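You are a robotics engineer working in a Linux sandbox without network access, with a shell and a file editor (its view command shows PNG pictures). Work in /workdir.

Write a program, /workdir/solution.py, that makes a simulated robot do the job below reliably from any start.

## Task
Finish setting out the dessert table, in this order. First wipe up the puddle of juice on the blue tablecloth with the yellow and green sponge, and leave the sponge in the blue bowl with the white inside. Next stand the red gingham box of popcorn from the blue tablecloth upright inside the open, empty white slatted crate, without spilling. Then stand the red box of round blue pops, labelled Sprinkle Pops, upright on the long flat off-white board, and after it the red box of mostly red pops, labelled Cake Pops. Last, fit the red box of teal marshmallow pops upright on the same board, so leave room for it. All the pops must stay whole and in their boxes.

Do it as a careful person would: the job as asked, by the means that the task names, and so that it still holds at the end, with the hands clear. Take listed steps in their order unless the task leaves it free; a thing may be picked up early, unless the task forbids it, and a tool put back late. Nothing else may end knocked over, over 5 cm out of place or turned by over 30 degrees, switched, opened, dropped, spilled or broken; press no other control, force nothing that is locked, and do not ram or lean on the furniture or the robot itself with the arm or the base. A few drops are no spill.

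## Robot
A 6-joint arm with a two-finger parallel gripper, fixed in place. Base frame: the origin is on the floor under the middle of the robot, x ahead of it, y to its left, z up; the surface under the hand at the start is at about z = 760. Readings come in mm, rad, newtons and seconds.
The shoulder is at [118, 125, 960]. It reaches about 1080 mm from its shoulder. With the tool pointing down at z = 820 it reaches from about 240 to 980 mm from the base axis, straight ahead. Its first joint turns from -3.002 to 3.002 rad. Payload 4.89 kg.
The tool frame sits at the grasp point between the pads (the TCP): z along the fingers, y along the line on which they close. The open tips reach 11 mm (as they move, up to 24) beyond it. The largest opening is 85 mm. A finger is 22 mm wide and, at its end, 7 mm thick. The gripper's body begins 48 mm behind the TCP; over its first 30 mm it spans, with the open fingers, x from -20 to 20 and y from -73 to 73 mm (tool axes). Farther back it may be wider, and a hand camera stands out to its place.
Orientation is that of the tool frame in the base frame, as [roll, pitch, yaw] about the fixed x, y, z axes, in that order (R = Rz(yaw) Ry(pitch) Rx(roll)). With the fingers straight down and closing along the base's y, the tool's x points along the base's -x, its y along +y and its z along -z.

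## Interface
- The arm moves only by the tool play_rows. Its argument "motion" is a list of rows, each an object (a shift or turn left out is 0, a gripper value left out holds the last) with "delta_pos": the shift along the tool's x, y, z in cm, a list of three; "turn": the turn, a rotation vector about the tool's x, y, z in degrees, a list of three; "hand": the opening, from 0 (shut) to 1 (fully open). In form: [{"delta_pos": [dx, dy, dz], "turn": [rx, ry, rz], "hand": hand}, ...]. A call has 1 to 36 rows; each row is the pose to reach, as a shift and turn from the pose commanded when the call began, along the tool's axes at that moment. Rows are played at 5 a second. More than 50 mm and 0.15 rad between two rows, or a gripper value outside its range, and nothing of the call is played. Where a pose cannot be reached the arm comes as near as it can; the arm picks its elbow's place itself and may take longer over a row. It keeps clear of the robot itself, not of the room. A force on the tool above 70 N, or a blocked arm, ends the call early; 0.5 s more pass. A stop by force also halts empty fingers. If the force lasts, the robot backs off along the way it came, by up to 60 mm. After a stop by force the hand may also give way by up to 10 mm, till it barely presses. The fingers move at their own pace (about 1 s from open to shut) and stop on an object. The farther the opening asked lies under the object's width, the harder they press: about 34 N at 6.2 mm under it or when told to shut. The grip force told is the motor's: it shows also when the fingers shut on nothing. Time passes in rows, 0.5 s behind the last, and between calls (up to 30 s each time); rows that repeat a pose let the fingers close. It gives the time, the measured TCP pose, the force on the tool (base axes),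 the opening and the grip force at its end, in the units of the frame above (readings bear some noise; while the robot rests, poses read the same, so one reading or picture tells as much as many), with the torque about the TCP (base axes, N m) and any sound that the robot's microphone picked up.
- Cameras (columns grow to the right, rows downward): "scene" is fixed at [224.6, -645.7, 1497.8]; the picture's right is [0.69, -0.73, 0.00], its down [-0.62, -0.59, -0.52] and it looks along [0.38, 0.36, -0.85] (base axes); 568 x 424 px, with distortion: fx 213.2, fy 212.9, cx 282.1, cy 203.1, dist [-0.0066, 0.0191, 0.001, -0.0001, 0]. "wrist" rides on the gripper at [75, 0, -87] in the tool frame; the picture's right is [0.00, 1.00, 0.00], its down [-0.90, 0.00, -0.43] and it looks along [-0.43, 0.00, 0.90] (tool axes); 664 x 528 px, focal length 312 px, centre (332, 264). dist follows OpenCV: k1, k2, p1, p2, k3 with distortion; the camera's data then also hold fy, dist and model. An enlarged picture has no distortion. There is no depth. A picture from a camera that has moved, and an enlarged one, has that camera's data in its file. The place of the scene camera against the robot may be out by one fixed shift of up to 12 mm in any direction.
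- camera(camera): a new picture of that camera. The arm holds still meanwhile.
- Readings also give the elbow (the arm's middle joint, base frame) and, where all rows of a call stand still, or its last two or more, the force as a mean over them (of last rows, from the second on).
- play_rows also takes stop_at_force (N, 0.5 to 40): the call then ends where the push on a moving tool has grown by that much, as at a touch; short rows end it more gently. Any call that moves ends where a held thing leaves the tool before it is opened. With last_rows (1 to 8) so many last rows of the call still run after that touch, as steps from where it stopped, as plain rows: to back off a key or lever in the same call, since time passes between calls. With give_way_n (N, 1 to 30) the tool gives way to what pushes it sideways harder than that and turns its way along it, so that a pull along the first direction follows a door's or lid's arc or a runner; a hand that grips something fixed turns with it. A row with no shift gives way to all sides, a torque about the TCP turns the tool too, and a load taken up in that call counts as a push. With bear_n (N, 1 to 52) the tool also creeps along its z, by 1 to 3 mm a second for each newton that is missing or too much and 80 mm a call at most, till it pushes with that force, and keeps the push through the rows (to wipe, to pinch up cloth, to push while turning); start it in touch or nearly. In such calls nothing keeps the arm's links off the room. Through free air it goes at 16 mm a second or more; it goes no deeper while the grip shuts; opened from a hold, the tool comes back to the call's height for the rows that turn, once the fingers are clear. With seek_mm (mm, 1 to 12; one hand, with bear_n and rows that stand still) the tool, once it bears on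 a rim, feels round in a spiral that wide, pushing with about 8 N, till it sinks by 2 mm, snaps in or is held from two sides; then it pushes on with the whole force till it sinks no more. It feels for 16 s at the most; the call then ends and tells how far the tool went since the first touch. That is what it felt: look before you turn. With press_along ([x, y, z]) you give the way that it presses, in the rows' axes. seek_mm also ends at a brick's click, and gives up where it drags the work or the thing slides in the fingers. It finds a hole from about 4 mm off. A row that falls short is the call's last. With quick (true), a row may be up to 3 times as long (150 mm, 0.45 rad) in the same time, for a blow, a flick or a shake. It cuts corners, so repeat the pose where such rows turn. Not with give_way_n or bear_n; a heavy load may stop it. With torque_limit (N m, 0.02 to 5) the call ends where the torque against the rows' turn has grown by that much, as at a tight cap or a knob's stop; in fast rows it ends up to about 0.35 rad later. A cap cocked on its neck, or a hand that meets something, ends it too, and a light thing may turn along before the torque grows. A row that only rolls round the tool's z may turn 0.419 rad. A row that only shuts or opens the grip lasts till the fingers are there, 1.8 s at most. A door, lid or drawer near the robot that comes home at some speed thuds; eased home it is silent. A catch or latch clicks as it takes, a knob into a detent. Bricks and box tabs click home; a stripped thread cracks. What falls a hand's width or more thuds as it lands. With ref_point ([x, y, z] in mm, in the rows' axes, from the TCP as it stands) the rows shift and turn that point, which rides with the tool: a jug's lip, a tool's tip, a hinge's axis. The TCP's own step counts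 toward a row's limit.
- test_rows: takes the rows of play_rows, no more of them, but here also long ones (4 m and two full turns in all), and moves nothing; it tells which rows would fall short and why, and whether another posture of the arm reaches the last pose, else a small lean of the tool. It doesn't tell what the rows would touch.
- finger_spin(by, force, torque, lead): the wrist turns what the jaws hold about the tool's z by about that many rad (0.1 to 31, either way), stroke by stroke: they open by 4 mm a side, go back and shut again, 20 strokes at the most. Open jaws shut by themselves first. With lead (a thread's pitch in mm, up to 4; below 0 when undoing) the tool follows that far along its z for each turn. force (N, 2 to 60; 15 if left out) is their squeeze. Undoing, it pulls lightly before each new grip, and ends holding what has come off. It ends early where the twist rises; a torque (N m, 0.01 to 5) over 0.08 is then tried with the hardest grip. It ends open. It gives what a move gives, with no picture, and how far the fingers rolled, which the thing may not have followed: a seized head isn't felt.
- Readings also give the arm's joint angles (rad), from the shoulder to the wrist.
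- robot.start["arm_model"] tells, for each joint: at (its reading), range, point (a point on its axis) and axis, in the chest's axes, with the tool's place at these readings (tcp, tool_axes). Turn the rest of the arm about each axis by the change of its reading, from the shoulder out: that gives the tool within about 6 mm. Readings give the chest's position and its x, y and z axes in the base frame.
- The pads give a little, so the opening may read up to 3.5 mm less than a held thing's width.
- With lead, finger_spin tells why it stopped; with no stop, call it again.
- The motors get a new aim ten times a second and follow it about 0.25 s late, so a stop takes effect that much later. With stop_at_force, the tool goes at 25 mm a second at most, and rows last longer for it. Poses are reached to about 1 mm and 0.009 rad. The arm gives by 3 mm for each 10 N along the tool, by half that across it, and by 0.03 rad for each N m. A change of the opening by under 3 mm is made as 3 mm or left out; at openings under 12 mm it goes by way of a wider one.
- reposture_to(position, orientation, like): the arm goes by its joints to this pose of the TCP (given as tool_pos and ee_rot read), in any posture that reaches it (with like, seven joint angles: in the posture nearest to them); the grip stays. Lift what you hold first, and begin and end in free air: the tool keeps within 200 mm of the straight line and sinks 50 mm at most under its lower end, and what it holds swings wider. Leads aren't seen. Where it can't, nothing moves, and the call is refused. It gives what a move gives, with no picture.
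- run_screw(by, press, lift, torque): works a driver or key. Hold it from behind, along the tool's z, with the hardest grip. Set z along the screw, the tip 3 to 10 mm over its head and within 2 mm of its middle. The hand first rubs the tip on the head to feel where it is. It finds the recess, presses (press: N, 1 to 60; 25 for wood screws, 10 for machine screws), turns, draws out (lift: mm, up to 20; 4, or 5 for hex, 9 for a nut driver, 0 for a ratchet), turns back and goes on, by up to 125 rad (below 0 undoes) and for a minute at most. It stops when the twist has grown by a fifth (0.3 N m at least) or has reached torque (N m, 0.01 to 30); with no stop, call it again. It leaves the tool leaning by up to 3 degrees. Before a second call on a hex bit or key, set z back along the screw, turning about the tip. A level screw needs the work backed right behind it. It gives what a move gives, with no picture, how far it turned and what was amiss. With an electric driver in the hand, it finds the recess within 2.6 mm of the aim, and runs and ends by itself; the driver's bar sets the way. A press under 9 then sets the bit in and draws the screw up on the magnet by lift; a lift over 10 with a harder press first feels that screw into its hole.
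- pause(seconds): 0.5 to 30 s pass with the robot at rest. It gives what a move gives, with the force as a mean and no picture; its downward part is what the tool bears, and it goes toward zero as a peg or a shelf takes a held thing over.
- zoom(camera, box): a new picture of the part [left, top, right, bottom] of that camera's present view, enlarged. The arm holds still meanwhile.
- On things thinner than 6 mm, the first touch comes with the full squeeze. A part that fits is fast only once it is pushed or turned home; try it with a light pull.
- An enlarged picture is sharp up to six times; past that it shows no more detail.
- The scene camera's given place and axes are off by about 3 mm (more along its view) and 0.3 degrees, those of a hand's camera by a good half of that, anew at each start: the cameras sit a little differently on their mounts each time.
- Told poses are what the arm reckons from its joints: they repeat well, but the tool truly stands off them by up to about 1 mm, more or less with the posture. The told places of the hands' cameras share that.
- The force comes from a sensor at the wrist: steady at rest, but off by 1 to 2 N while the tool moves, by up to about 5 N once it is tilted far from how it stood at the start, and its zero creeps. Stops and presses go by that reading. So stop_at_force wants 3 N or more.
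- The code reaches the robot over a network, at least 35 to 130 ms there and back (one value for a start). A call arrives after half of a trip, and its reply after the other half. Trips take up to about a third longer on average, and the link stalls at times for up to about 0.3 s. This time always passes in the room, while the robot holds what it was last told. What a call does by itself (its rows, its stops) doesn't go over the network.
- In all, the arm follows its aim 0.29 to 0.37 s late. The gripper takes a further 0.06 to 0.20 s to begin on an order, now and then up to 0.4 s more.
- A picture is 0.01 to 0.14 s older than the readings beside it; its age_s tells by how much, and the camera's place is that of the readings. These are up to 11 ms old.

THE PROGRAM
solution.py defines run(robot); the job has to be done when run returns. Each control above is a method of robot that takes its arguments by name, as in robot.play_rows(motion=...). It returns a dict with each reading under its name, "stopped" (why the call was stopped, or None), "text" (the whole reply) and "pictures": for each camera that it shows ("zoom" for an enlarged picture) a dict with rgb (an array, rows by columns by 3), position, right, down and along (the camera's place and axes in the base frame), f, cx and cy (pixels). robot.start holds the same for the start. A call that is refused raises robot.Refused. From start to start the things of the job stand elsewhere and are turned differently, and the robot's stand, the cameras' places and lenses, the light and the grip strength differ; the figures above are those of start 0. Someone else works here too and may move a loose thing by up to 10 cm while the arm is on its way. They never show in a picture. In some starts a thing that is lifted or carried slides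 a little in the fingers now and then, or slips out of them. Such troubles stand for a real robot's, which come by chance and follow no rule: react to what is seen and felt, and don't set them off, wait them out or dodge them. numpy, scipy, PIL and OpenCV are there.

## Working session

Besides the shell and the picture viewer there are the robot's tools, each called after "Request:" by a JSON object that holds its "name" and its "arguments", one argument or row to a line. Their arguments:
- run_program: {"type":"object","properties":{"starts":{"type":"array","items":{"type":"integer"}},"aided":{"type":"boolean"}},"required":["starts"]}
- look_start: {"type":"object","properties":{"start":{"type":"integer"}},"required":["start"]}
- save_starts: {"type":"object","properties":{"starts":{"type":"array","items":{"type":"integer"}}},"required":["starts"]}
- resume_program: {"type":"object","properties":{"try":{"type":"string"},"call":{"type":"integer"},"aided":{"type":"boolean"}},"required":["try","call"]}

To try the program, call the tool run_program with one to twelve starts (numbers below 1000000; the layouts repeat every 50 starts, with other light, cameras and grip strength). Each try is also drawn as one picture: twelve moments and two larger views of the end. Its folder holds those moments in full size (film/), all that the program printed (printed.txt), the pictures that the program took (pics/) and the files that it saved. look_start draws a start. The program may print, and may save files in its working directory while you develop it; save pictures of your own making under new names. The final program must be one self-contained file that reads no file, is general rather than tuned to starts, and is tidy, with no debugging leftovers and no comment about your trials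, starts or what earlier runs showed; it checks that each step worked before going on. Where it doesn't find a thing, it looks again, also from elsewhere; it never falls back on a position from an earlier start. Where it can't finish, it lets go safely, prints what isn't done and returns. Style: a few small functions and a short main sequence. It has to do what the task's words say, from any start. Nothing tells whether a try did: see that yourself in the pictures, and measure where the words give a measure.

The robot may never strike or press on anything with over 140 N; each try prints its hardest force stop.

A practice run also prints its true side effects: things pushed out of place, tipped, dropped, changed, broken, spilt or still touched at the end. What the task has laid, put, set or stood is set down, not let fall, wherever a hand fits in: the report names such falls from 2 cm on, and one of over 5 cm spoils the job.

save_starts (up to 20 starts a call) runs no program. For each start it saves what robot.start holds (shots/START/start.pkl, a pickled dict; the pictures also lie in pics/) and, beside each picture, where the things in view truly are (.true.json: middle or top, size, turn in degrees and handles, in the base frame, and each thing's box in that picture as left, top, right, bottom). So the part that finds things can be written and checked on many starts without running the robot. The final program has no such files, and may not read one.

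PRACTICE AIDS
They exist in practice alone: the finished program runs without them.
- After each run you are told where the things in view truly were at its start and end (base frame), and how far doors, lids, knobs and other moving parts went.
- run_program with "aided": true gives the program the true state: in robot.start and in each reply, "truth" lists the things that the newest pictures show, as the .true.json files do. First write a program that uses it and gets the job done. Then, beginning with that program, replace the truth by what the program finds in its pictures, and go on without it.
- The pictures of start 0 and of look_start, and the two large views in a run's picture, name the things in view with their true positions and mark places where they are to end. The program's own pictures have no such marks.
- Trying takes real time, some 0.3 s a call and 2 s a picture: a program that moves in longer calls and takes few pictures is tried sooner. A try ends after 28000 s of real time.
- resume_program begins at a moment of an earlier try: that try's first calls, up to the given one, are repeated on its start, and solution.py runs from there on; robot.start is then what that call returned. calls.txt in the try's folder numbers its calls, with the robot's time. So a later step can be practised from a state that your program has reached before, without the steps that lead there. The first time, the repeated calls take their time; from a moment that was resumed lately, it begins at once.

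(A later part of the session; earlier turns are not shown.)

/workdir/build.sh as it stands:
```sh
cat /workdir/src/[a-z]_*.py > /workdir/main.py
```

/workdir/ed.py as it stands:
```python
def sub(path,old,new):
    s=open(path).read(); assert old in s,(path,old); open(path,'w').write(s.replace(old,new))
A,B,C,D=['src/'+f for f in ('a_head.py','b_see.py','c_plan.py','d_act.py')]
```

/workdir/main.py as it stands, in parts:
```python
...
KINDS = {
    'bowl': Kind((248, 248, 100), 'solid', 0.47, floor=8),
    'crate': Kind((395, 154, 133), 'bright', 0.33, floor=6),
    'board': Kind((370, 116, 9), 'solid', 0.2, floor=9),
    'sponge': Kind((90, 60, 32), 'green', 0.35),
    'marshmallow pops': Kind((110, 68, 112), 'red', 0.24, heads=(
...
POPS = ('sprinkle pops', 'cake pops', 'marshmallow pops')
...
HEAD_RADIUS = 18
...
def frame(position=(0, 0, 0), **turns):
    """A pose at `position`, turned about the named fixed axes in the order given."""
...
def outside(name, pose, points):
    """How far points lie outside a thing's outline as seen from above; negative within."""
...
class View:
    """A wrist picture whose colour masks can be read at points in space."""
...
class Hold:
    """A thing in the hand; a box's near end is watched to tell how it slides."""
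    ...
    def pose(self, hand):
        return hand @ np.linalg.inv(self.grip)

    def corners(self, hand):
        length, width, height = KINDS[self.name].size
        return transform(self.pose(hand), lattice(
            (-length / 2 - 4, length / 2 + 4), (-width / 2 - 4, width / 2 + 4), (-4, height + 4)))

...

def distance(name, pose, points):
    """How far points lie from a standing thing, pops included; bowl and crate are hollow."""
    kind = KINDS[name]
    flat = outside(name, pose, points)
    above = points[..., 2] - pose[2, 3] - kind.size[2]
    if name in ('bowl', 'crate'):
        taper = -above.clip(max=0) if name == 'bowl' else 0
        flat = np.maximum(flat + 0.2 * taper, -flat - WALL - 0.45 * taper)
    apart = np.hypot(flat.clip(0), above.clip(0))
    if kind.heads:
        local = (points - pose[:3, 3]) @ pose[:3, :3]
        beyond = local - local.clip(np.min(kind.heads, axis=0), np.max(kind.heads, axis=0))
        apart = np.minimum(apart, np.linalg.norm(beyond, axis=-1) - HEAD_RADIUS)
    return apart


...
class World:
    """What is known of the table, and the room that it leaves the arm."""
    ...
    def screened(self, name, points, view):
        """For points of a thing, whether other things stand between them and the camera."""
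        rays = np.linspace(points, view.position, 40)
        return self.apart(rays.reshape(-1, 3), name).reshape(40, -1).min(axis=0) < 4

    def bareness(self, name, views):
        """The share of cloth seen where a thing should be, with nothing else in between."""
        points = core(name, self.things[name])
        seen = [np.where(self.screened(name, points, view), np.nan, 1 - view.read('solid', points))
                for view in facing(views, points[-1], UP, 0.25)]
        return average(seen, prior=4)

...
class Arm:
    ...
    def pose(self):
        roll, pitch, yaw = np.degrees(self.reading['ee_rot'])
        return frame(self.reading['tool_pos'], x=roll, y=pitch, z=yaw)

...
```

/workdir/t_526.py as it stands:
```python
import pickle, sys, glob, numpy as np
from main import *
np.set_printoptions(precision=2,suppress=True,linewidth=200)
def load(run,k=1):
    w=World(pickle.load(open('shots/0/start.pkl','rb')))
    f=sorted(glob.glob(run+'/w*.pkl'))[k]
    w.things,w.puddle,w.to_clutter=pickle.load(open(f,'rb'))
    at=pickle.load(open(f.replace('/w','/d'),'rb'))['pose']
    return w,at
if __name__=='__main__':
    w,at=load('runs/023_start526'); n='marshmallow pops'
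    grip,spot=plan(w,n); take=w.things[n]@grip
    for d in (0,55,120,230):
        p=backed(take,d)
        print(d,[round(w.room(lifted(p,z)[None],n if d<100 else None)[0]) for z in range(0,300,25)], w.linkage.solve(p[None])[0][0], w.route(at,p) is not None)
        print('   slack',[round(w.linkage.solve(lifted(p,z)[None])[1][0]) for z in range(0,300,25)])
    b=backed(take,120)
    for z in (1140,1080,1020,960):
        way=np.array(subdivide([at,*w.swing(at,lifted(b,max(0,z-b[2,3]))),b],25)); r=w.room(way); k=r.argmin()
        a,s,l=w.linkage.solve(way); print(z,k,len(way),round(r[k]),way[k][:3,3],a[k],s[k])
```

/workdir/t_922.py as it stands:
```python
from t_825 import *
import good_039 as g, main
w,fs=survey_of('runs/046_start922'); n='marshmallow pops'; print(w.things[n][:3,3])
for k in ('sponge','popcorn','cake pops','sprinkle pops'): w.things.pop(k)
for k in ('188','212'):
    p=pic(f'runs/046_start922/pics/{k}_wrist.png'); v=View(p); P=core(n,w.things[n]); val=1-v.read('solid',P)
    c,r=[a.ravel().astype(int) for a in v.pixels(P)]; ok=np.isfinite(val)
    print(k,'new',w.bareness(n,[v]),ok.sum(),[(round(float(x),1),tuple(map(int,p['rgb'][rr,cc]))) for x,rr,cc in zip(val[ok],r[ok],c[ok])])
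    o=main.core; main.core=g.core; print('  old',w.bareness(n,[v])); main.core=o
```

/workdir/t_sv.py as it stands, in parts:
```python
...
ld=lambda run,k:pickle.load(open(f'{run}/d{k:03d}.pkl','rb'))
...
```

```bash
cd /workdir; cp main.py good_046.py; python - <<'EOF'
from ed import *
sub(C,'''def distance(name, pose, points):
''','''def to_pops(name, pose, points):
    """How far points lie from the block that a box's pops fill."""
    heads = KINDS[name].heads
    local = (points - pose[:3, 3]) @ pose[:3, :3]
    beyond = local - local.clip(np.min(heads, axis=0), np.max(heads, axis=0))
    return np.linalg.norm(beyond, axis=-1) - HEAD_RADIUS


def distance(name, pose, points):
''')
sub(C,'''    kind = KINDS[name]
    flat = outside(name, pose, points)
    above = points[..., 2] - pose[2, 3] - kind.size[2]
''','''    flat = outside(name, pose, points)
    above = points[..., 2] - pose[2, 3] - KINDS[name].size[2]
''')
sub(C,'''    if kind.heads:
        local = (points - pose[:3, 3]) @ pose[:3, :3]
        beyond = local - local.clip(np.min(kind.heads, axis=0), np.max(kind.heads, axis=0))
        apart = np.minimum(apart, np.linalg.norm(beyond, axis=-1) - HEAD_RADIUS)
    return apart
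''','''    return np.minimum(apart, to_pops(name, pose, points)) if name in POPS else apart
''')
sub(C,'''        """For points of a thing, whether other things stand between them and the camera."""
        rays = np.linspace(points, view.position, 40)
        return self.apart(rays.reshape(-1, 3), name).reshape(40, -1).min(axis=0) < 4
''','''        """For points of a thing, whether other things or its own pops hide them from a view."""
        rays = np.linspace(points, view.position, 40).reshape(-1, 3)
        apart = self.apart(rays, name)
        if name in POPS and name in self.things:
            apart = np.minimum(apart, to_pops(name, self.things[name], rays))
        return apart.reshape(40, -1).min(axis=0) < 4
''')
EOF
sh build.sh; awk 'length>100' main.py; python t_922.py | cut -c1-60
cat > t_pops.py <<'EOF'
from t_sv import *
from t_526 import load
import main, good_046 as g
runs=[r for p in sys.argv[1:] for r in sorted(glob.glob(p)) if glob.glob(r+'/d001.pkl') and len(glob.glob(r+'/w*.pkl'))==1]
S={'old':g.World.screened,'new':main.World.screened}; FA={}; DET={}
for run in runs:
    w,_=load(run,0); k=int(glob.glob(run+'/w*.pkl')[0][-7:-4]); last=None; fa={}; det={}
    while True:
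        k+=1
        try: d=ld(run,k)
        except Exception: break
        L=None
        if not d['hold']:
            if last: w.things[last[0]]=last[1]; w.done.add(last[0]); last=None
        else:
            n,gr=d['hold']
            if last is None: w.things.pop(n,None)
            h=Hold(n,d['pose']@np.linalg.inv(gr),d['pose']); last=(n,h.origin); L=h.corners(d['pose'])
        v=[View(d['pic'],L)]
        for t,s in S.items():
            main.World.screened=s
            for n in POPS:
                if n not in w.things: continue
                true=w.things[n]; fa[t,n]=max(fa.get((t,n),0),w.bareness(n,v))
                if n in w.done: continue
                for a in (0,90,180,270):
                    w.things[n]=true@frame((60*np.cos(np.radians(a)),60*np.sin(np.radians(a)),0))
                    det.setdefault((t,n),[]).append(w.bareness(n,v)>0.22)
                w.things[n]=true
    for kk,x in fa.items(): FA.setdefault(kk,[]).append(x)
    for kk,x in det.items(): DET.setdefault(kk,[]).extend(x)
for kk in sorted(FA): print(kk,np.round(sorted(FA[kk])[-4:],2),'views that detect 60 mm: %.2f'%np.mean(DET[kk]))
EOF
time python t_pops.py 'runs/032_*' 'runs/031_*' 'runs/038_*'
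```

```text
[ 434.4 -436.7  760. ]
188 new 0.0 15 [(0.0, (99, 98, 105)), (0.0, (97, 123, 136)),
  old 0.0
212 new 0.0 0 []
  old 0.0
('new', 'cake pops') [0.   0.   0.   0.01] views that detect 60 mm: 0.11
('new', 'marshmallow pops') [0. 0. 0. 0.] views that detect 60 mm: 0.10
('new', 'sprinkle pops') [0.   0.   0.01 0.01] views that detect 60 mm: 0.15
('old', 'cake pops') [0.   0.   0.   0.01] views that detect 60 mm: 0.10
('old', 'marshmallow pops') [0.14 0.15 0.15 0.16] views that detect 60 mm: 0.12
('old', 'sprinkle pops') [0.   0.   0.01 0.01] views that detect 60 mm: 0.13
real	0m24.572s
user	0m23.516s
sys	0m0.638s
```

```bash
cd /workdir; cp main.py solution.py; cp main.py good_047.py; md5sum solution.py; python -c "import solution"
```

```text
8b1499cbae4a3edf08f054eb8299477b  solution.py
```

Request:
{"name": "run_program", "arguments": {
  "starts": [932,933,934,935,936,937,938,939,940,941,942,943]
}}

```text
start 932: the program ran to its end; ended at 409 s after 183 calls; force stops 0; side effects: none; picture: runs/047_start932/film.png
truly, at the start (base frame, mm): sponge middle [364.0, -311.0, 776.0]; gingham popcorn box middle [307.0, -482.0, 842.0], turned 157.0 degrees; sprinkle pop box middle [686.0, -403.0, 816.0], turned -135.0 degrees; long white board middle [909.0, -517.0, 764.0], turned -135.0 degrees; cake pop box middle [778.0, -240.0, 816.0], turned -135.0 degrees; marshmallow pop box middle [474.0, -403.0, 816.0], turned -135.0 degrees; marshmallow pop middle [462.0, -395.0, 865.0], turned -135.0 degrees; marshmallow pop middle [478.0, -378.0, 864.0], turned -135.0 degrees; marshmallow pop middle [475.0, -425.0, 868.0], turned -135.0 degrees; marshmallow pop middle [491.0, -408.0, 866.0], turned -135.0 degrees; marshmallow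 pop middle [429.0, -428.0, 864.0], turned -134.0 degrees; marshmallow pop middle [447.0, -411.0, 859.0], turned -134.0 degrees; marshmallow pop middle [459.0, -440.0, 865.0], turned -136.0 degrees; marshmallow pop middle [495.0, -362.0, 859.0], turned -136.0 degrees; marshmallow pop middle [507.0, -392.0, 862.0], turned -134.0 degrees; blue sprinkle cake pop middle [656.0, -413.0, 864.0], turned -134.0 degrees
truly, at the end (base frame, mm): sponge middle [750.0, 107.0, 784.0]; gingham popcorn box middle [645.0, -828.0, 848.0], turned -66.0 degrees; sprinkle pop box middle [828.0, -599.0, 825.0], turned 136.0 degrees; long white board middle [909.0, -517.0, 764.0], turned -135.0 degrees; cake pop box middle [993.0, -433.0, 825.0], turned 135.0 degrees; marshmallow pop box middle [907.0, -515.0, 825.0], turned 136.0 degrees; blue sprinkle cake pop middle [800.0, -604.0, 882.0], turned 136.0 degrees; blue sprinkle cake pop middle [818.0, -570.0, 873.0], turned 144.0 degrees; blue sprinkle cake pop middle [822.0, -626.0, 883.0], turned 137.0 degrees; marshmallow pop middle [870.0, -501.0, 874.0], turned 135.0 degrees; blue sprinkle cake pop middle [845.0, -647.0, 884.0], turned 137.0 degrees; chocolate cake pop middle [842.0, -593.0, 869.0], turned 136.0 degrees; marshmallow pop middle [886.0, -516.0, 877.0], turned 136.0 degrees; marshmallow pop middle [882.0, -471.0, 873.0], turned 137.0 degrees; wrapped sailboat biscuit middle [666.0, -645.0, 831.0], turned -168.0 degrees; marshmallow pop middle [902.0, -532.0, 875.0], turned 136.0 degrees
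truly, parts that move: right medium pinwheel vanes turns from 0 (shut) to 360 (open) degrees: 0 at the start, 0 to 0 on the way, 0 at the end
The dessert table is set out.

start 933: the program ran to its end; ended at 391 s after 186 calls; force stops 0; side effects: none; picture: runs/047_start933/film.png
truly, at the start (base frame, mm): sponge middle [265.0, -325.0, 776.0]; spare bowl top [686.0, 64.0, 768.0], turned -135.0 degrees; gingham popcorn box middle [138.0, -523.0, 842.0], turned -49.0 degrees; sprinkle pop box middle [615.0, -403.0, 816.0], turned -135.0 degrees; long white board middle [839.0, -517.0, 764.0], turned -135.0 degrees; cake pop box middle [707.0, -240.0, 816.0], turned -135.0 degrees; marshmallow pop box middle [403.0, -403.0, 816.0], turned -135.0 degrees; red cake pop middle [730.0, -197.0, 861.0], turned -136.0 degrees; red cake pop middle [700.0, -227.0, 855.0], turned -135.0 degrees; red cake pop middle [722.0, -249.0, 864.0], turned -135.0 degrees; blue sprinkle cake pop middle [697.0, -274.0, 863.0], turned -136.0 degrees; red cake pop middle [747.0, -224.0, 862.0], turned -134.0 degrees; blue sprinkle cake pop middle [663.0, -388.0, 875.0], turned -134.0 degrees; chocolate cake pop middle [609.0, -389.0, 860.0], turned -135.0 degrees; blue sprinkle cake pop middle [642.0, -409.0, 874.0], turned -135.0 degrees; marshmallow pop middle [425.0, -362.0, 859.0], turned -136.0 degrees
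truly, at the end (base frame, mm): sponge middle [681.0, 64.0, 784.0]; gingham popcorn box middle [577.0, -830.0, 848.0], turned 114.0 degrees; sprinkle pop box middle [757.0, -600.0, 825.0], turned 134.0 degrees; long white board middle [839.0, -517.0, 764.0], turned -135.0 degrees; cake pop box middle [925.0, -433.0, 825.0], turned 134.0 degrees; marshmallow pop box middle [840.0, -515.0, 825.0], turned 135.0 degrees; blue sprinkle cake pop middle [728.0, -604.0, 882.0], turned 133.0 degrees; blue sprinkle cake pop middle [750.0, -627.0, 883.0], turned 134.0 degrees; blue sprinkle cake pop middle [748.0, -570.0, 873.0], turned 137.0 degrees; blue sprinkle cake pop middle [771.0, -649.0, 884.0], turned 135.0 degrees; chocolate cake pop middle [771.0, -594.0, 869.0], turned 134.0 degrees; marshmallow pop middle [803.0, -500.0, 874.0], turned 134.0 degrees; marshmallow pop middle [818.0, -516.0, 877.0], turned 136.0 degrees; marshmallow pop middle [834.0, -532.0, 875.0], turned 135.0 degrees; marshmallow pop middle [815.0, -471.0, 873.0], turned 136.0 degrees; wrapped sailboat biscuit middle [595.0, -645.0, 831.0], turned -168.0 degrees
The dessert table is set out.

start 934: the program ran to its end; ended at 380 s after 183 calls; force stops 0; side effects: none; picture: runs/047_start934/film.png
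truly, at the start (base frame, mm): sponge middle [295.0, -368.0, 776.0]; spare bowl top [694.0, 105.0, 768.0], turned 50.0 degrees; gingham popcorn box middle [137.0, -515.0, 842.0], turned -178.0 degrees; sprinkle pop box middle [651.0, -368.0, 816.0], turned -135.0 degrees; long white board middle [874.0, -482.0, 764.0], turned -135.0 degrees; cake pop box middle [743.0, -205.0, 816.0], turned -135.0 degrees; marshmallow pop box middle [438.0, -368.0, 816.0], turned -135.0 degrees; marshmallow pop middle [394.0, -392.0, 864.0], turned -134.0 degrees; marshmallow pop middle [426.0, -359.0, 865.0], turned -135.0 degrees; marshmallow pop middle [439.0, -389.0, 868.0], turned -135.0 degrees; marshmallow pop middle [411.0, -375.0, 859.0], turned -134.0 degrees; marshmallow pop middle [443.0, -343.0, 864.0], turned -135.0 degrees; marshmallow pop middle [423.0, -405.0, 865.0], turned -136.0 degrees; marshmallow pop middle [455.0, -373.0, 866.0], turned -135.0 degrees; marshmallow pop middle [460.0, -327.0, 859.0], turned -136.0 degrees; marshmallow pop middle [471.0, -356.0, 862.0], turned -134.0 degrees
truly, at the end (base frame, mm): sponge middle [690.0, 104.0, 784.0]; gingham popcorn box middle [608.0, -794.0, 848.0], turned -67.0 degrees; sprinkle pop box middle [794.0, -568.0, 825.0], turned 135.0 degrees; long white board middle [874.0, -482.0, 764.0], turned -135.0 degrees; cake pop box middle [962.0, -403.0, 825.0], turned 135.0 degrees; marshmallow pop box middle [877.0, -485.0, 825.0], turned 134.0 degrees; blue sprinkle cake pop middle [765.0, -572.0, 882.0], turned 136.0 degrees; blue sprinkle cake pop middle [787.0, -595.0, 883.0], turned 136.0 degrees; blue sprinkle cake pop middle [784.0, -538.0, 873.0], turned 136.0 degrees; blue sprinkle cake pop middle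 [809.0, -617.0, 884.0], turned 137.0 degrees; chocolate cake pop middle [807.0, -562.0, 869.0], turned 134.0 degrees; marshmallow pop middle [840.0, -469.0, 874.0], turned 133.0 degrees; marshmallow pop middle [855.0, -486.0, 877.0], turned 134.0 degrees; marshmallow pop middle [871.0, -502.0, 875.0], turned 134.0 degrees; marshmallow pop middle [853.0, -440.0, 873.0], turned 135.0 degrees; wrapped sailboat biscuit middle [631.0, -609.0, 831.0], turned -168.0 degrees
truly, parts that move: right medium pinwheel vanes turns from 0 (shut) to 360 (open) degrees: 0 at the start, 0 to 0 on the way, 0 at the end
The dessert table is set out.

start 935: the program ran to its end; ended at 458 s after 206 calls; force stops 0; side effects: none; picture: runs/047_start935/film.png
truly, at the start (base frame, mm): sponge middle [196.0, -292.0, 776.0]; spare bowl top [723.0, 145.0, 768.0], turned 50.0 degrees; gingham popcorn box middle [113.0, -401.0, 842.0], turned -67.0 degrees; right popcorn crate top [577.0, -832.0, 766.0], turned -157.0 degrees; sprinkle pop box middle [615.0, -403.0, 816.0], turned -135.0 degrees; long white board middle [839.0, -517.0, 764.0], turned -135.0 degrees; cake pop box middle [707.0, -240.0, 816.0], turned -135.0 degrees; marshmallow pop box middle [403.0, -403.0, 816.0], turned -135.0 degrees; marshmallow pop middle [359.0, -428.0, 864.0], turned -134.0 degrees; marshmallow pop middle [388.0, -440.0, 865.0], turned -136.0 degrees; marshmallow pop middle [404.0, -425.0, 868.0], turned -135.0 degrees; marshmallow pop middle [376.0, -411.0, 859.0], turned -134.0 degrees; marshmallow pop middle [391.0, -395.0, 865.0], turned -135.0 degrees; marshmallow pop middle [420.0, -408.0, 866.0], turned -135.0 degrees; marshmallow pop middle [407.0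, -378.0, 864.0], turned -135.0 degrees; marshmallow pop middle [436.0, -392.0, 862.0], turned -134.0 degrees
truly, at the end (base frame, mm): gingham popcorn box middle [578.0, -834.0, 848.0], turned 114.0 degrees; sprinkle pop box middle [761.0, -599.0, 825.0], turned 134.0 degrees; long white board middle [839.0, -517.0, 764.0], turned -135.0 degrees; cake pop box middle [928.0, -432.0, 825.0], turned 136.0 degrees; marshmallow pop box middle [845.0, -518.0, 825.0], turned 135.0 degrees; blue sprinkle cake pop middle [732.0, -603.0, 882.0], turned 134.0 degrees; blue sprinkle cake pop middle [754.0, -626.0, 883.0], turned 134.0 degrees; blue sprinkle cake pop middle [751.0, -569.0, 873.0], turned 135.0 degrees; blue sprinkle cake pop middle [775.0, -648.0, 884.0], turned 136.0 degrees; chocolate cake pop middle [774.0, -593.0, 869.0], turned 134.0 degrees; marshmallow pop middle [808.0, -503.0, 874.0], turned 132.0 degrees; marshmallow pop middle [823.0, -519.0, 877.0], turned 139.0 degrees; marshmallow pop middle [819.0, -474.0, 873.0], turned 131.0 degrees; marshmallow pop middle [839.0, -535.0, 874.0], turned 135.0 degrees; wrapped sailboat biscuit middle [595.0, -645.0, 831.0], turned -168.0 degrees; marshmallow pop middle [836.0, -491.0, 868.0], turned 134.0 degrees
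truly, parts that move: right medium pinwheel vanes turns from 0 (shut) to 360 (open) degrees: 0 at the start, 0 to 0 on the way, 0 at the end
The dessert table is set out.

start 936: the program ran to its end; ended at 406 s after 194 calls; force stops 0; side effects: none; picture: runs/047_start936/film.png
truly, at the start (base frame, mm): sponge middle [332.0, -240.0, 776.0]; spare bowl top [666.0, 93.0, 768.0], turned -49.0 degrees; gingham popcorn box middle [168.0, -539.0, 842.0], turned -33.0 degrees; right popcorn crate top [541.0, -868.0, 766.0], turned -157.0 degrees; sprinkle pop box middle [580.0, -438.0, 816.0], turned -135.0 degrees; long white board middle [803.0, -553.0, 764.0], turned -135.0 degrees; cake pop box middle [672.0, -276.0, 816.0], turned -135.0 degrees; marshmallow pop box middle [368.0, -438.0, 816.0], turned -135.0 degrees; marshmallow pop middle [389.0, -397.0, 859.0], turned -136.0 degrees; marshmallow pop middle [372.0, -414.0, 864.0], turned -135.0 degrees; marshmallow pop middle [356.0, -430.0, 865.0], turned -135.0 degrees; marshmallow pop middle [401.0, -427.0, 862.0], turned -134.0 degrees; marshmallow pop middle [385.0, -444.0, 866.0], turned -135.0 degrees; marshmallow pop middle [341.0, -446.0, 859.0], turned -134.0 degrees; marshmallow pop middle [369.0, -460.0, 868.0], turned -135.0 degrees; marshmallow pop middle [323.0, -463.0, 864.0], turned -134.0 degrees
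truly, at the end (base frame, mm): sponge middle [667.0, 88.0, 785.0]; spare bowl top [666.0, 93.0, 768.0], turned -49.0 degrees; gingham popcorn box middle [539.0, -865.0, 848.0], turned 112.0 degrees; sprinkle pop box middle [721.0, -635.0, 825.0], turned 135.0 degrees; long white board middle [803.0, -553.0, 764.0], turned -135.0 degrees; cake pop box middle [890.0, -470.0, 825.0], turned 136.0 degrees; marshmallow pop box middle [806.0, -552.0, 825.0], turned 136.0 degrees; blue sprinkle cake pop middle [693.0, -640.0, 882.0], turned 134.0 degrees; blue sprinkle cake pop middle [715.0, -662.0, 883.0], turned 135.0 degrees; blue sprinkle cake pop middle [711.0, -606.0, 873.0], turned 141.0 degrees; blue sprinkle cake pop middle [737.0, -683.0, 884.0], turned 136.0 degrees; chocolate cake pop middle [734.0, -629.0, 869.0], turned 135.0 degrees; marshmallow pop middle [769.0, -537.0, 874.0], turned 135.0 degrees; marshmallow pop middle [784.0, -553.0, 877.0], turned 136.0 degrees; marshmallow pop middle [781.0, -508.0, 873.0], turned 137.0 degrees; marshmallow pop middle [801.0, -569.0, 875.0], turned 136.0 degrees
The dessert table is set out.

start 937: the program ran to its end; ended at 465 s after 218 calls; force stops 0; side effects: none; picture: runs/047_start937/film.png
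truly, at the start (base frame, mm): sponge middle [373.0, -201.0, 776.0]; spare bowl top [767.0, 115.0, 768.0], turned 51.0 degrees; gingham popcorn box middle [158.0, -448.0, 842.0], turned 68.0 degrees; sprinkle pop box middle [686.0, -403.0, 816.0], turned -135.0 degrees; long white board middle [909.0, -517.0, 764.0], turned -135.0 degrees; cake pop box middle [778.0, -240.0, 816.0], turned -135.0 degrees; marshmallow pop box middle [474.0, -403.0, 816.0], turned -135.0 degrees; marshmallow pop middle [429.0, -428.0, 864.0], turned -134.0 degrees; marshmallow pop middle [459.0, -440.0, 865.0], turned -136.0 degrees; marshmallow pop middle [447.0, -411.0, 859.0], turned -134.0 degrees; marshmallow pop middle [475.0, -425.0, 868.0], turned -135.0 degrees; marshmallow pop middle [462.0, -395.0, 865.0], turned -135.0 degrees; marshmallow pop middle [491.0, -408.0, 866.0], turned -135.0 degrees; marshmallow pop middle [478.0, -378.0, 864.0], turned -135.0 degrees; marshmallow pop middle [507.0, -392.0, 862.0], turned -134.0 degrees; marshmallow pop middle [495.0, -362.0, 859.0], turned -136.0 degrees
truly, at the end (base frame, mm): sponge middle [770.0, 115.0, 784.0]; spare bowl top [767.0, 115.0, 768.0], turned 51.0 degrees; gingham popcorn box middle [650.0, -831.0, 848.0], turned 114.0 degrees; sprinkle pop box middle [826.0, -602.0, 825.0], turned 135.0 degrees; long white board middle [909.0, -517.0, 764.0], turned -135.0 degrees; cake pop box middle [996.0, -437.0, 825.0], turned 135.0 degrees; marshmallow pop box middle [912.0, -521.0, 825.0], turned 135.0 degrees; blue sprinkle cake pop middle [797.0, -606.0, 882.0], turned 135.0 degrees; blue sprinkle cake pop middle [816.0, -572.0, 873.0], turned 136.0 degrees; blue sprinkle cake pop middle [819.0, -628.0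, 883.0], turned 136.0 degrees; blue sprinkle cake pop middle [840.0, -650.0, 884.0], turned 137.0 degrees; marshmallow pop middle [875.0, -506.0, 874.0], turned 142.0 degrees; chocolate cake pop middle [839.0, -595.0, 869.0], turned 135.0 degrees; marshmallow pop middle [890.0, -521.0, 877.0], turned 142.0 degrees; marshmallow pop middle [887.0, -476.0, 873.0], turned 127.0 degrees; wrapped sailboat biscuit middle [666.0, -645.0, 831.0], turned -168.0 degrees
truly, parts that move: right medium pinwheel vanes turns from 0 (shut) to 360 (open) degrees: 0 at the start, 0 to 0 on the way, 0 at the end
The dessert table is set out.

start 938: the program ran to its end; ended at 791 s after 368 calls; force stops 0; side effects: mallow pop was pushed out of place; mallow pop was dropped, not set down; picture: runs/047_start938/film.png
truly, at the start (base frame, mm): sponge middle [360.0, -203.0, 776.0]; gingham popcorn box middle [115.0, -480.0, 842.0], turned -166.0 degrees; sprinkle pop box middle [615.0, -403.0, 816.0], turned -135.0 degrees; long white board middle [839.0, -517.0, 764.0], turned -135.0 degrees; cake pop box middle [707.0, -240.0, 816.0], turned -135.0 degrees; marshmallow pop box middle [403.0, -403.0, 816.0], turned -135.0 degrees; marshmallow pop middle [388.0, -440.0, 865.0], turned -136.0 degrees; marshmallow pop middle [404.0, -425.0, 868.0], turned -135.0 degrees; marshmallow pop middle [359.0, -428.0, 864.0], turned -134.0 degrees; marshmallow pop middle [420.0, -408.0, 866.0], turned -135.0 degrees; marshmallow pop middle [391.0, -395.0, 865.0], turned -135.0 degrees; marshmallow pop middle [376.0, -411.0, 859.0], turned -134.0 degrees; marshmallow pop middle [407.0, -378.0, 864.0], turned -135.0 degrees; marshmallow pop middle [436.0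, -392.0, 862.0], turned -134.0 degrees; marshmallow pop middle [425.0, -362.0, 859.0], turned -136.0 degrees; blue sprinkle cake pop middle [585.0, -413.0, 864.0], turned -134.0 degrees
truly, at the end (base frame, mm): sponge middle [617.0, 33.0, 784.0]; gingham popcorn box middle [575.0, -832.0, 848.0], turned -67.0 degrees; sprinkle pop box middle [752.0, -599.0, 825.0], turned 135.0 degrees; long white board middle [839.0, -517.0, 764.0], turned -135.0 degrees; cake pop box middle [921.0, -433.0, 825.0], turned 136.0 degrees; marshmallow pop box middle [830.0, -512.0, 825.0], turned 133.0 degrees; blue sprinkle cake pop middle [723.0, -603.0, 882.0], turned 135.0 degrees; blue sprinkle cake pop middle [745.0, -625.0, 883.0], turned 135.0 degrees; blue sprinkle cake pop middle [742.0, -569.0, 873.0], turned 136.0 degrees; blue sprinkle cake pop middle [767.0, -647.0, 884.0], turned 133.0 degrees; chocolate cake pop middle [765.0, -592.0, 869.0], turned 135.0 degrees; marshmallow pop middle [794.0, -496.0, 874.0], turned 135.0 degrees; marshmallow pop middle [809.0, -512.0, 877.0], turned 138.0 degrees; marshmallow pop middle [824.0, -528.0, 875.0], turned 136.0 degrees; marshmallow pop middle [823.0, -485.0, 868.0], turned 137.0 degrees; marshmallow pop middle [839.0, -500.0, 874.0], turned 134.0 degrees
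truly, parts that move: right medium pinwheel vanes turns from 0 (shut) to 360 (open) degrees: 0 at the start, 0 to 0 on the way, 0 at the end
Looking again: the marshmallow pops is not seen standing on its spot.
Looking again: the marshmallow pops is no longer where it was.
Looking again: the marshmallow pops is no longer where it was.
Looking again: the marshmallow pops is no longer where it was.
Looking again: the marshmallow pops is no longer where it was.
Looking again: the marshmallow pops is no longer where it was.
The dessert table is set out.

start 939: the program ran to its end; ended at 418 s after 190 calls; force stops 0; side effects: none; picture: runs/047_start939/film.png
truly, at the start (base frame, mm): sponge middle [262.0, -472.0, 776.0]; spare bowl top [689.0, 115.0, 768.0], turned -129.0 degrees; gingham popcorn box middle [91.0, -552.0, 842.0], turned 152.0 degrees; sprinkle pop box middle [615.0, -403.0, 816.0], turned -135.0 degrees; long white board middle [839.0, -517.0, 764.0], turned -135.0 degrees; cake pop box middle [707.0, -240.0, 816.0], turned -135.0 degrees; marshmallow pop box middle [403.0, -403.0, 816.0], turned -135.0 degrees; marshmallow pop middle [407.0, -378.0, 864.0], turned -135.0 degrees; marshmallow pop middle [420.0, -408.0, 866.0], turned -135.0 degrees; marshmallow pop middle [391.0, -395.0, 865.0], turned -135.0 degrees; marshmallow pop middle [436.0, -392.0, 862.0], turned -134.0 degrees; marshmallow pop middle [404.0, -425.0, 868.0], turned -135.0 degrees; marshmallow pop middle [425.0, -362.0, 859.0], turned -136.0 degrees; marshmallow pop middle [388.0, -440.0, 865.0], turned -136.0 degrees; marshmallow pop middle [376.0, -411.0, 859.0], turned -134.0 degrees; marshmallow pop middle [359.0, -428.0, 864.0], turned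 -134.0 degrees
truly, at the end (base frame, mm): sponge middle [691.0, 114.0, 784.0]; gingham popcorn box middle [578.0, -834.0, 848.0], turned -68.0 degrees; sprinkle pop box middle [760.0, -603.0, 825.0], turned 133.0 degrees; long white board middle [839.0, -517.0, 764.0], turned -135.0 degrees; cake pop box middle [926.0, -434.0, 825.0], turned 135.0 degrees; marshmallow pop box middle [843.0, -515.0, 825.0], turned 135.0 degrees; blue sprinkle cake pop middle [732.0, -606.0, 882.0], turned 133.0 degrees; blue sprinkle cake pop middle [753.0, -629.0, 883.0], turned 134.0 degrees; blue sprinkle cake pop middle [752.0, -573.0, 873.0], turned 133.0 degrees; blue sprinkle cake pop middle [774.0, -651.0, 884.0], turned 135.0 degrees; chocolate cake pop middle [774.0, -597.0, 869.0], turned 133.0 degrees; marshmallow pop middle [806.0, -499.0, 874.0], turned 134.0 degrees; marshmallow pop middle [821.0, -515.0, 877.0], turned 136.0 degrees; marshmallow pop middle [837.0, -531.0, 875.0], turned 135.0 degrees; marshmallow pop middle [818.0, -470.0, 873.0], turned 136.0 degrees; wrapped sailboat biscuit middle [595.0, -645.0, 831.0], turned -168.0 degrees
truly, parts that move: right large pinwheel vanes turns from 0 (shut) to 360 (open) degrees: -0 at the start, -0 to -0 on the way, -0 at the end; right medium pinwheel vanes turns from 0 (shut) to 360 (open) degrees: 0 at the start, 0 to 0 on the way, 0 at the end
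The dessert table is set out.

start 940: the program ran to its end; ended at 393 s after 186 calls; force stops 0; side effects: none; picture: runs/047_start940/film.png
truly, at the start (base frame, mm): sponge middle [380.0, -144.0, 776.0]; spare bowl top [725.0, 166.0, 768.0], turned -136.0 degrees; gingham popcorn box middle [108.0, -478.0, 842.0], turned -6.0 degrees; right popcorn crate top [612.0, -797.0, 766.0], turned -157.0 degrees; sprinkle pop box middle [651.0, -368.0, 816.0], turned -135.0 degrees; long white board middle [874.0, -482.0, 764.0], turned -135.0 degrees; cake pop box middle [743.0, -205.0, 816.0], turned -135.0 degrees; marshmallow pop box middle [438.0, -368.0, 816.0], turned -135.0 degrees; marshmallow pop middle [394.0, -392.0, 864.0], turned -134.0 degrees; marshmallow pop middle [423.0, -405.0, 865.0], turned -136.0 degrees; marshmallow pop middle [411.0, -375.0, 859.0], turned -134.0 degrees; marshmallow pop middle [426.0, -359.0, 865.0], turned -135.0 degrees; marshmallow pop middle [439.0, -389.0, 868.0], turned -135.0 degrees; marshmallow pop middle [443.0, -343.0, 864.0], turned -135.0 degrees; marshmallow pop middle [455.0, -373.0, 866.0], turned -135.0 degrees; marshmallow pop middle [471.0, -356.0, 862.0], turned -134.0 degrees
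truly, at the end (base frame, mm): gingham popcorn box middle [614.0, -795.0, 848.0], turned 112.0 degrees; sprinkle pop box middle [794.0, -569.0, 825.0], turned 134.0 degrees; long white board middle [874.0, -482.0, 764.0], turned -135.0 degrees; cake pop box middle [961.0, -402.0, 825.0], turned 134.0 degrees; marshmallow pop box middle [876.0, -484.0, 825.0], turned 134.0 degrees; blue sprinkle cake pop middle [765.0, -573.0, 882.0], turned 133.0 degrees; blue sprinkle cake pop middle [787.0, -596.0, 883.0], turned 134.0 degrees; blue sprinkle cake pop middle [785.0, -539.0, 873.0], turned 133.0 degrees; blue sprinkle cake pop middle [808.0, -618.0, 884.0], turned 135.0 degrees; chocolate cake pop middle [807.0, -563.0, 869.0], turned 134.0 degrees; marshmallow pop middle [840.0, -469.0, 874.0], turned 134.0 degrees; marshmallow pop middle [855.0, -485.0, 877.0], turned 135.0 degrees; marshmallow pop middle [871.0, -501.0, 874.0], turned 135.0 degrees; marshmallow pop middle [852.0, -439.0, 873.0], turned 135.0 degrees; wrapped sailboat biscuit middle [631.0, -609.0, 831.0], turned -168.0 degrees; marshmallow pop middle [869.0, -457.0, 868.0], turned 135.0 degrees
The dessert table is set out.

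start 941: the program ran to its end; ended at 410 s after 189 calls; force stops 0; side effects: none; picture: runs/047_start941/film.png
truly, at the start (base frame, mm): sponge middle [299.0, -221.0, 776.0]; spare bowl top [651.0, 28.0, 768.0], turned -135.0 degrees; gingham popcorn box middle [136.0, -452.0, 842.0], turned 180.0 degrees; sprinkle pop box middle [580.0, -438.0, 816.0], turned -135.0 degrees; long white board middle [803.0, -553.0, 764.0], turned -135.0 degrees; cake pop box middle [672.0, -276.0, 816.0], turned -135.0 degrees; marshmallow pop box middle [368.0, -438.0, 816.0], turned -135.0 degrees; marshmallow pop middle [323.0, -463.0, 864.0], turned -134.0 degrees; marshmallow pop middle [352.0, -475.0, 865.0], turned -136.0 degrees; marshmallow pop middle [341.0, -446.0, 859.0], turned -134.0 degrees; marshmallow pop middle [369.0, -460.0, 868.0], turned -135.0 degrees; marshmallow pop middle [356.0, -430.0, 865.0], turned -135.0 degrees; marshmallow pop middle [384.0, -444.0, 866.0], turned -135.0 degrees; marshmallow pop middle [372.0, -414.0, 864.0], turned -135.0 degrees; wrapped lifebuoy biscuit middle [218.0, -764.0, 831.0], turned -164.0 degrees; wrapped lifebuoy biscuit middle [219.0, -765.0, 813.0], turned -167.0 degrees
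truly, at the end (base frame, mm): gingham popcorn box middle [537.0, -866.0, 848.0], turned -67.0 degrees; sprinkle pop box middle [716.0, -637.0, 825.0], turned 134.0 degrees; long white board middle [803.0, -553.0, 764.0], turned -135.0 degrees; cake pop box middle [883.0, -472.0, 825.0], turned 136.0 degrees; marshmallow pop box middle [797.0, -552.0, 825.0], turned 135.0 degrees; blue sprinkle cake pop middle [687.0, -641.0, 882.0], turned 134.0 degrees; blue sprinkle cake pop middle [709.0, -664.0, 883.0], turned 135.0 degrees; blue sprinkle cake pop middle [706.0, -607.0, 873.0], turned 144.0 degrees; blue sprinkle cake pop middle [730.0, -685.0, 884.0], turned 136.0 degrees; chocolate cake pop middle [729.0, -631.0, 869.0], turned 134.0 degrees; marshmallow pop middle [761.0, -537.0, 874.0], turned 134.0 degrees; marshmallow pop middle [776.0, -553.0, 877.0], turned 136.0 degrees; marshmallow pop middle [792.0, -569.0, 874.0], turned 135.0 degrees; marshmallow pop middle [773.0, -508.0, 873.0], turned 136.0 degrees; marshmallow pop middle [790.0, -525.0, 868.0], turned 135.0 degrees; marshmallow pop middle [805.0, -540.0, 874.0], turned 135.0 degrees
truly, parts that move: right medium pinwheel vanes turns from 0 (shut) to 360 (open) degrees: 0 at the start, 0 to 0 on the way, 0 at the end
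The dessert table is set out.

start 942: the program ran to its end; ended at 451 s after 200 calls; force stops 0; side effects: none; picture: runs/047_start942/film.png
truly, at the start (base frame, mm): sponge middle [196.0, -292.0, 776.0]; gingham popcorn box middle [37.0, -505.0, 842.0], turned -49.0 degrees; sprinkle pop box middle [580.0, -438.0, 816.0], turned -135.0 degrees; long white board middle [803.0, -553.0, 764.0], turned -135.0 degrees; cake pop box middle [672.0, -276.0, 816.0], turned -135.0 degrees; marshmallow pop box middle [368.0, -438.0, 816.0], turned -135.0 degrees; marshmallow pop middle [323.0, -463.0, 864.0], turned -134.0 degrees; marshmallow pop middle [341.0, -446.0, 859.0], turned -134.0 degrees; marshmallow pop middle [353.0, -475.0, 865.0], turned -136.0 degrees; marshmallow pop middle [356.0, -430.0, 865.0], turned -135.0 degrees; marshmallow pop middle [369.0, -460.0, 868.0], turned -135.0 degrees; marshmallow pop middle [372.0, -414.0, 864.0], turned -135.0 degrees; marshmallow pop middle [385.0, -444.0, 866.0], turned -135.0 degrees; marshmallow pop middle [389.0, -397.0, 859.0], turned -136.0 degrees; marshmallow pop middle [401.0, -427.0, 862.0], turned -134.0 degrees; side plate middle [-78.0, -686.0, 770.0], turned -135.0 degrees
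truly, at the end (base frame, mm): sponge middle [647.0, 27.0, 784.0]; gingham popcorn box middle [542.0, -866.0, 848.0], turned 115.0 degrees; sprinkle pop box middle [719.0, -633.0, 825.0], turned 135.0 degrees; long white board middle [803.0, -553.0, 764.0], turned -135.0 degrees; cake pop box middle [887.0, -469.0, 825.0], turned 135.0 degrees; marshmallow pop box middle [803.0, -552.0, 825.0], turned 135.0 degrees; blue sprinkle cake pop middle [690.0, -637.0, 882.0], turned 135.0 degrees; blue sprinkle cake pop middle [712.0, -659.0, 883.0], turned 135.0 degrees; blue sprinkle cake pop middle [709.0, -603.0, 873.0], turned 138.0 degrees; blue sprinkle cake pop middle [734.0, -681.0, 884.0], turned 136.0 degrees; chocolate cake pop middle [732.0, -626.0, 869.0], turned 135.0 degrees; marshmallow pop middle [766.0, -536.0, 874.0], turned 134.0 degrees; marshmallow pop middle [781.0, -552.0, 877.0], turned 136.0 degrees; marshmallow pop middle [778.0, -507.0, 873.0], turned 127.0 degrees; marshmallow pop middle [798.0, -568.0, 874.0], turned 135.0 degrees; marshmallow pop middle [795.0, -525.0, 868.0], turned 135.0 degrees
truly, parts that move: right medium pinwheel vanes turns from 0 (shut) to 360 (open) degrees: 0 at the start, 0 to 0 on the way, 0 at the end
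The dessert table is set out.

start 943: the program ran to its end; ended at 374 s after 183 calls; force stops 0; side effects: none; picture: runs/047_start943/film.png
truly, at the start (base frame, mm): sponge middle [180.0, -378.0, 776.0]; spare bowl top [703.0, 133.0, 768.0], turned 42.0 degrees; gingham popcorn box middle [204.0, -508.0, 842.0], turned -153.0 degrees; right popcorn crate top [612.0, -797.0, 766.0], turned -157.0 degrees; sprinkle pop box middle [651.0, -368.0, 816.0], turned -135.0 degrees; long white board middle [874.0, -482.0, 764.0], turned -135.0 degrees; cake pop box middle [742.0, -205.0, 816.0], turned -135.0 degrees; marshmallow pop box middle [438.0, -368.0, 816.0], turned -135.0 degrees; marshmallow pop middle [460.0, -327.0, 859.0], turned -136.0 degrees; marshmallow pop middle [443.0, -343.0, 864.0], turned -135.0 degrees; marshmallow pop middle [471.0, -356.0, 862.0], turned -134.0 degrees; marshmallow pop middle [455.0, -373.0, 866.0], turned -135.0 degrees; marshmallow pop middle [426.0, -359.0, 865.0], turned -135.0 degrees; marshmallow pop middle [439.0, -389.0, 868.0], turned -135.0 degrees; blue sprinkle cake pop middle [621.0, -377.0, 864.0], turned -134.0 degrees; chocolate cake pop middle [644.0, -354.0, 860.0], turned -135.0 degrees
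truly, at the end (base frame, mm): sponge middle [706.0, 133.0, 784.0]; gingham popcorn box middle [610.0, -797.0, 848.0], turned -66.0 degrees; sprinkle pop box middle [794.0, -567.0, 825.0], turned 136.0 degrees; long white board middle [874.0, -482.0, 764.0], turned -135.0 degrees; cake pop box middle [961.0, -399.0, 825.0], turned 136.0 degrees; marshmallow pop box middle [876.0, -482.0, 825.0], turned 135.0 degrees; blue sprinkle cake pop middle [765.0, -572.0, 882.0], turned 136.0 degrees; blue sprinkle cake pop middle [788.0, -594.0, 883.0], turned 136.0 degrees; blue sprinkle cake pop middle [784.0, -538.0, 873.0], turned 137.0 degrees; blue sprinkle cake pop middle [810.0, -615.0, 884.0], turned 137.0 degrees; chocolate cake pop middle [807.0, -561.0, 869.0], turned 136.0 degrees; marshmallow pop middle [839.0, -467.0, 874.0], turned 135.0 degrees; marshmallow pop middle [855.0, -483.0, 877.0], turned 136.0 degrees; marshmallow pop middle [871.0, -499.0, 874.0], turned 135.0 degrees; marshmallow pop middle [852.0, -437.0, 873.0], turned 136.0 degrees; wrapped sailboat biscuit middle [631.0, -610.0, 831.0], turned -168.0 degrees
truly, parts that move: right medium pinwheel vanes turns from 0 (shut) to 360 (open) degrees: 0 at the start, 0 to 0 on the way, 0 at the end; right large pinwheel vanes turns from 0 (shut) to 360 (open) degrees: -0 at the start, -0 to -0 on the way, -0 at the end; right small pinwheel vanes turns from 0 (shut) to 360 (open) degrees: 0 at the start, 0 to 0 on the way, 0 at the end
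The dessert table is set out.
```

```bash
cd /workdir; ls runs/047_start938 runs/047_start938/film; cat runs/047_start938/printed.txt; ls runs/047_start938/pics | head -100; md5sum solution.py main.py good_047.py
```

```text
runs/047_start938:
calls.txt
film
film.png
pics
printed.txt
solution.py

runs/047_start938/film:
00_0s.png
01_27s.png
02_78s.png
03_117s.png
04_144s.png
05_190s.png
06_244s.png
07_312s.png
08_397s.png
09_529s.png
10_659s.png
11_791s.png
Looking again: the marshmallow pops is not seen standing on its spot.
Looking again: the marshmallow pops is no longer where it was.
Looking again: the marshmallow pops is no longer where it was.
Looking again: the marshmallow pops is no longer where it was.
Looking again: the marshmallow pops is no longer where it was.
Looking again: the marshmallow pops is no longer where it was.
The dessert table is set out.
000_scene.json
000_scene.png
000_wrist.json
000_wrist.png
002_wrist.json
002_wrist.png
005_wrist.json
005_wrist.png
007_wrist.json
007_wrist.png
009_wrist.json
009_wrist.png
012_wrist.json
012_wrist.png
015_wrist.json
015_wrist.png
017_wrist.json
017_wrist.png
020_wrist.json
020_wrist.png
022_wrist.json
022_wrist.png
025_wrist.json
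025_wrist.png
029_wrist.json
029_wrist.png
031_wrist.json
031_wrist.png
033_wrist.json
033_wrist.png
038_wrist.json
038_wrist.png
041_wrist.json
041_wrist.png
043_wrist.json
043_wrist.png
046_wrist.json
046_wrist.png
048_wrist.json
048_wrist.png
051_wrist.json
051_wrist.png
053_wrist.json
053_wrist.png
060_wrist.json
060_wrist.png
062_wrist.json
062_wrist.png
063_wrist.json
063_wrist.png
066_wrist.json
066_wrist.png
068_wrist.json
068_wrist.png
071_wrist.json
071_wrist.png
073_wrist.json
073_wrist.png
076_wrist.json
076_wrist.png
083_wrist.json
083_wrist.png
086_wrist.json
086_wrist.png
089_wrist.json
089_wrist.png
091_wrist.json
091_wrist.png
093_wrist.json
093_wrist.png
095_wrist.json
095_wrist.png
101_wrist.json
101_wrist.png
103_wrist.json
103_wrist.png
106_wrist.json
106_wrist.png
108_wrist.json
108_wrist.png
110_wrist.json
110_wrist.png
113_wrist.json
113_wrist.png
118_wrist.json
118_wrist.png
121_wrist.json
121_wrist.png
123_wrist.json
123_wrist.png
127_wrist.json
127_wrist.png
129_wrist.json
129_wrist.png
131_wrist.json
131_wrist.png
136_wrist.json
136_wrist.png
138_wrist.json
138_wrist.png
8b1499cbae4a3edf08f054eb8299477b  solution.py
8b1499cbae4a3edf08f054eb8299477b  main.py
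8b1499cbae4a3edf08f054eb8299477b  good_047.py
```

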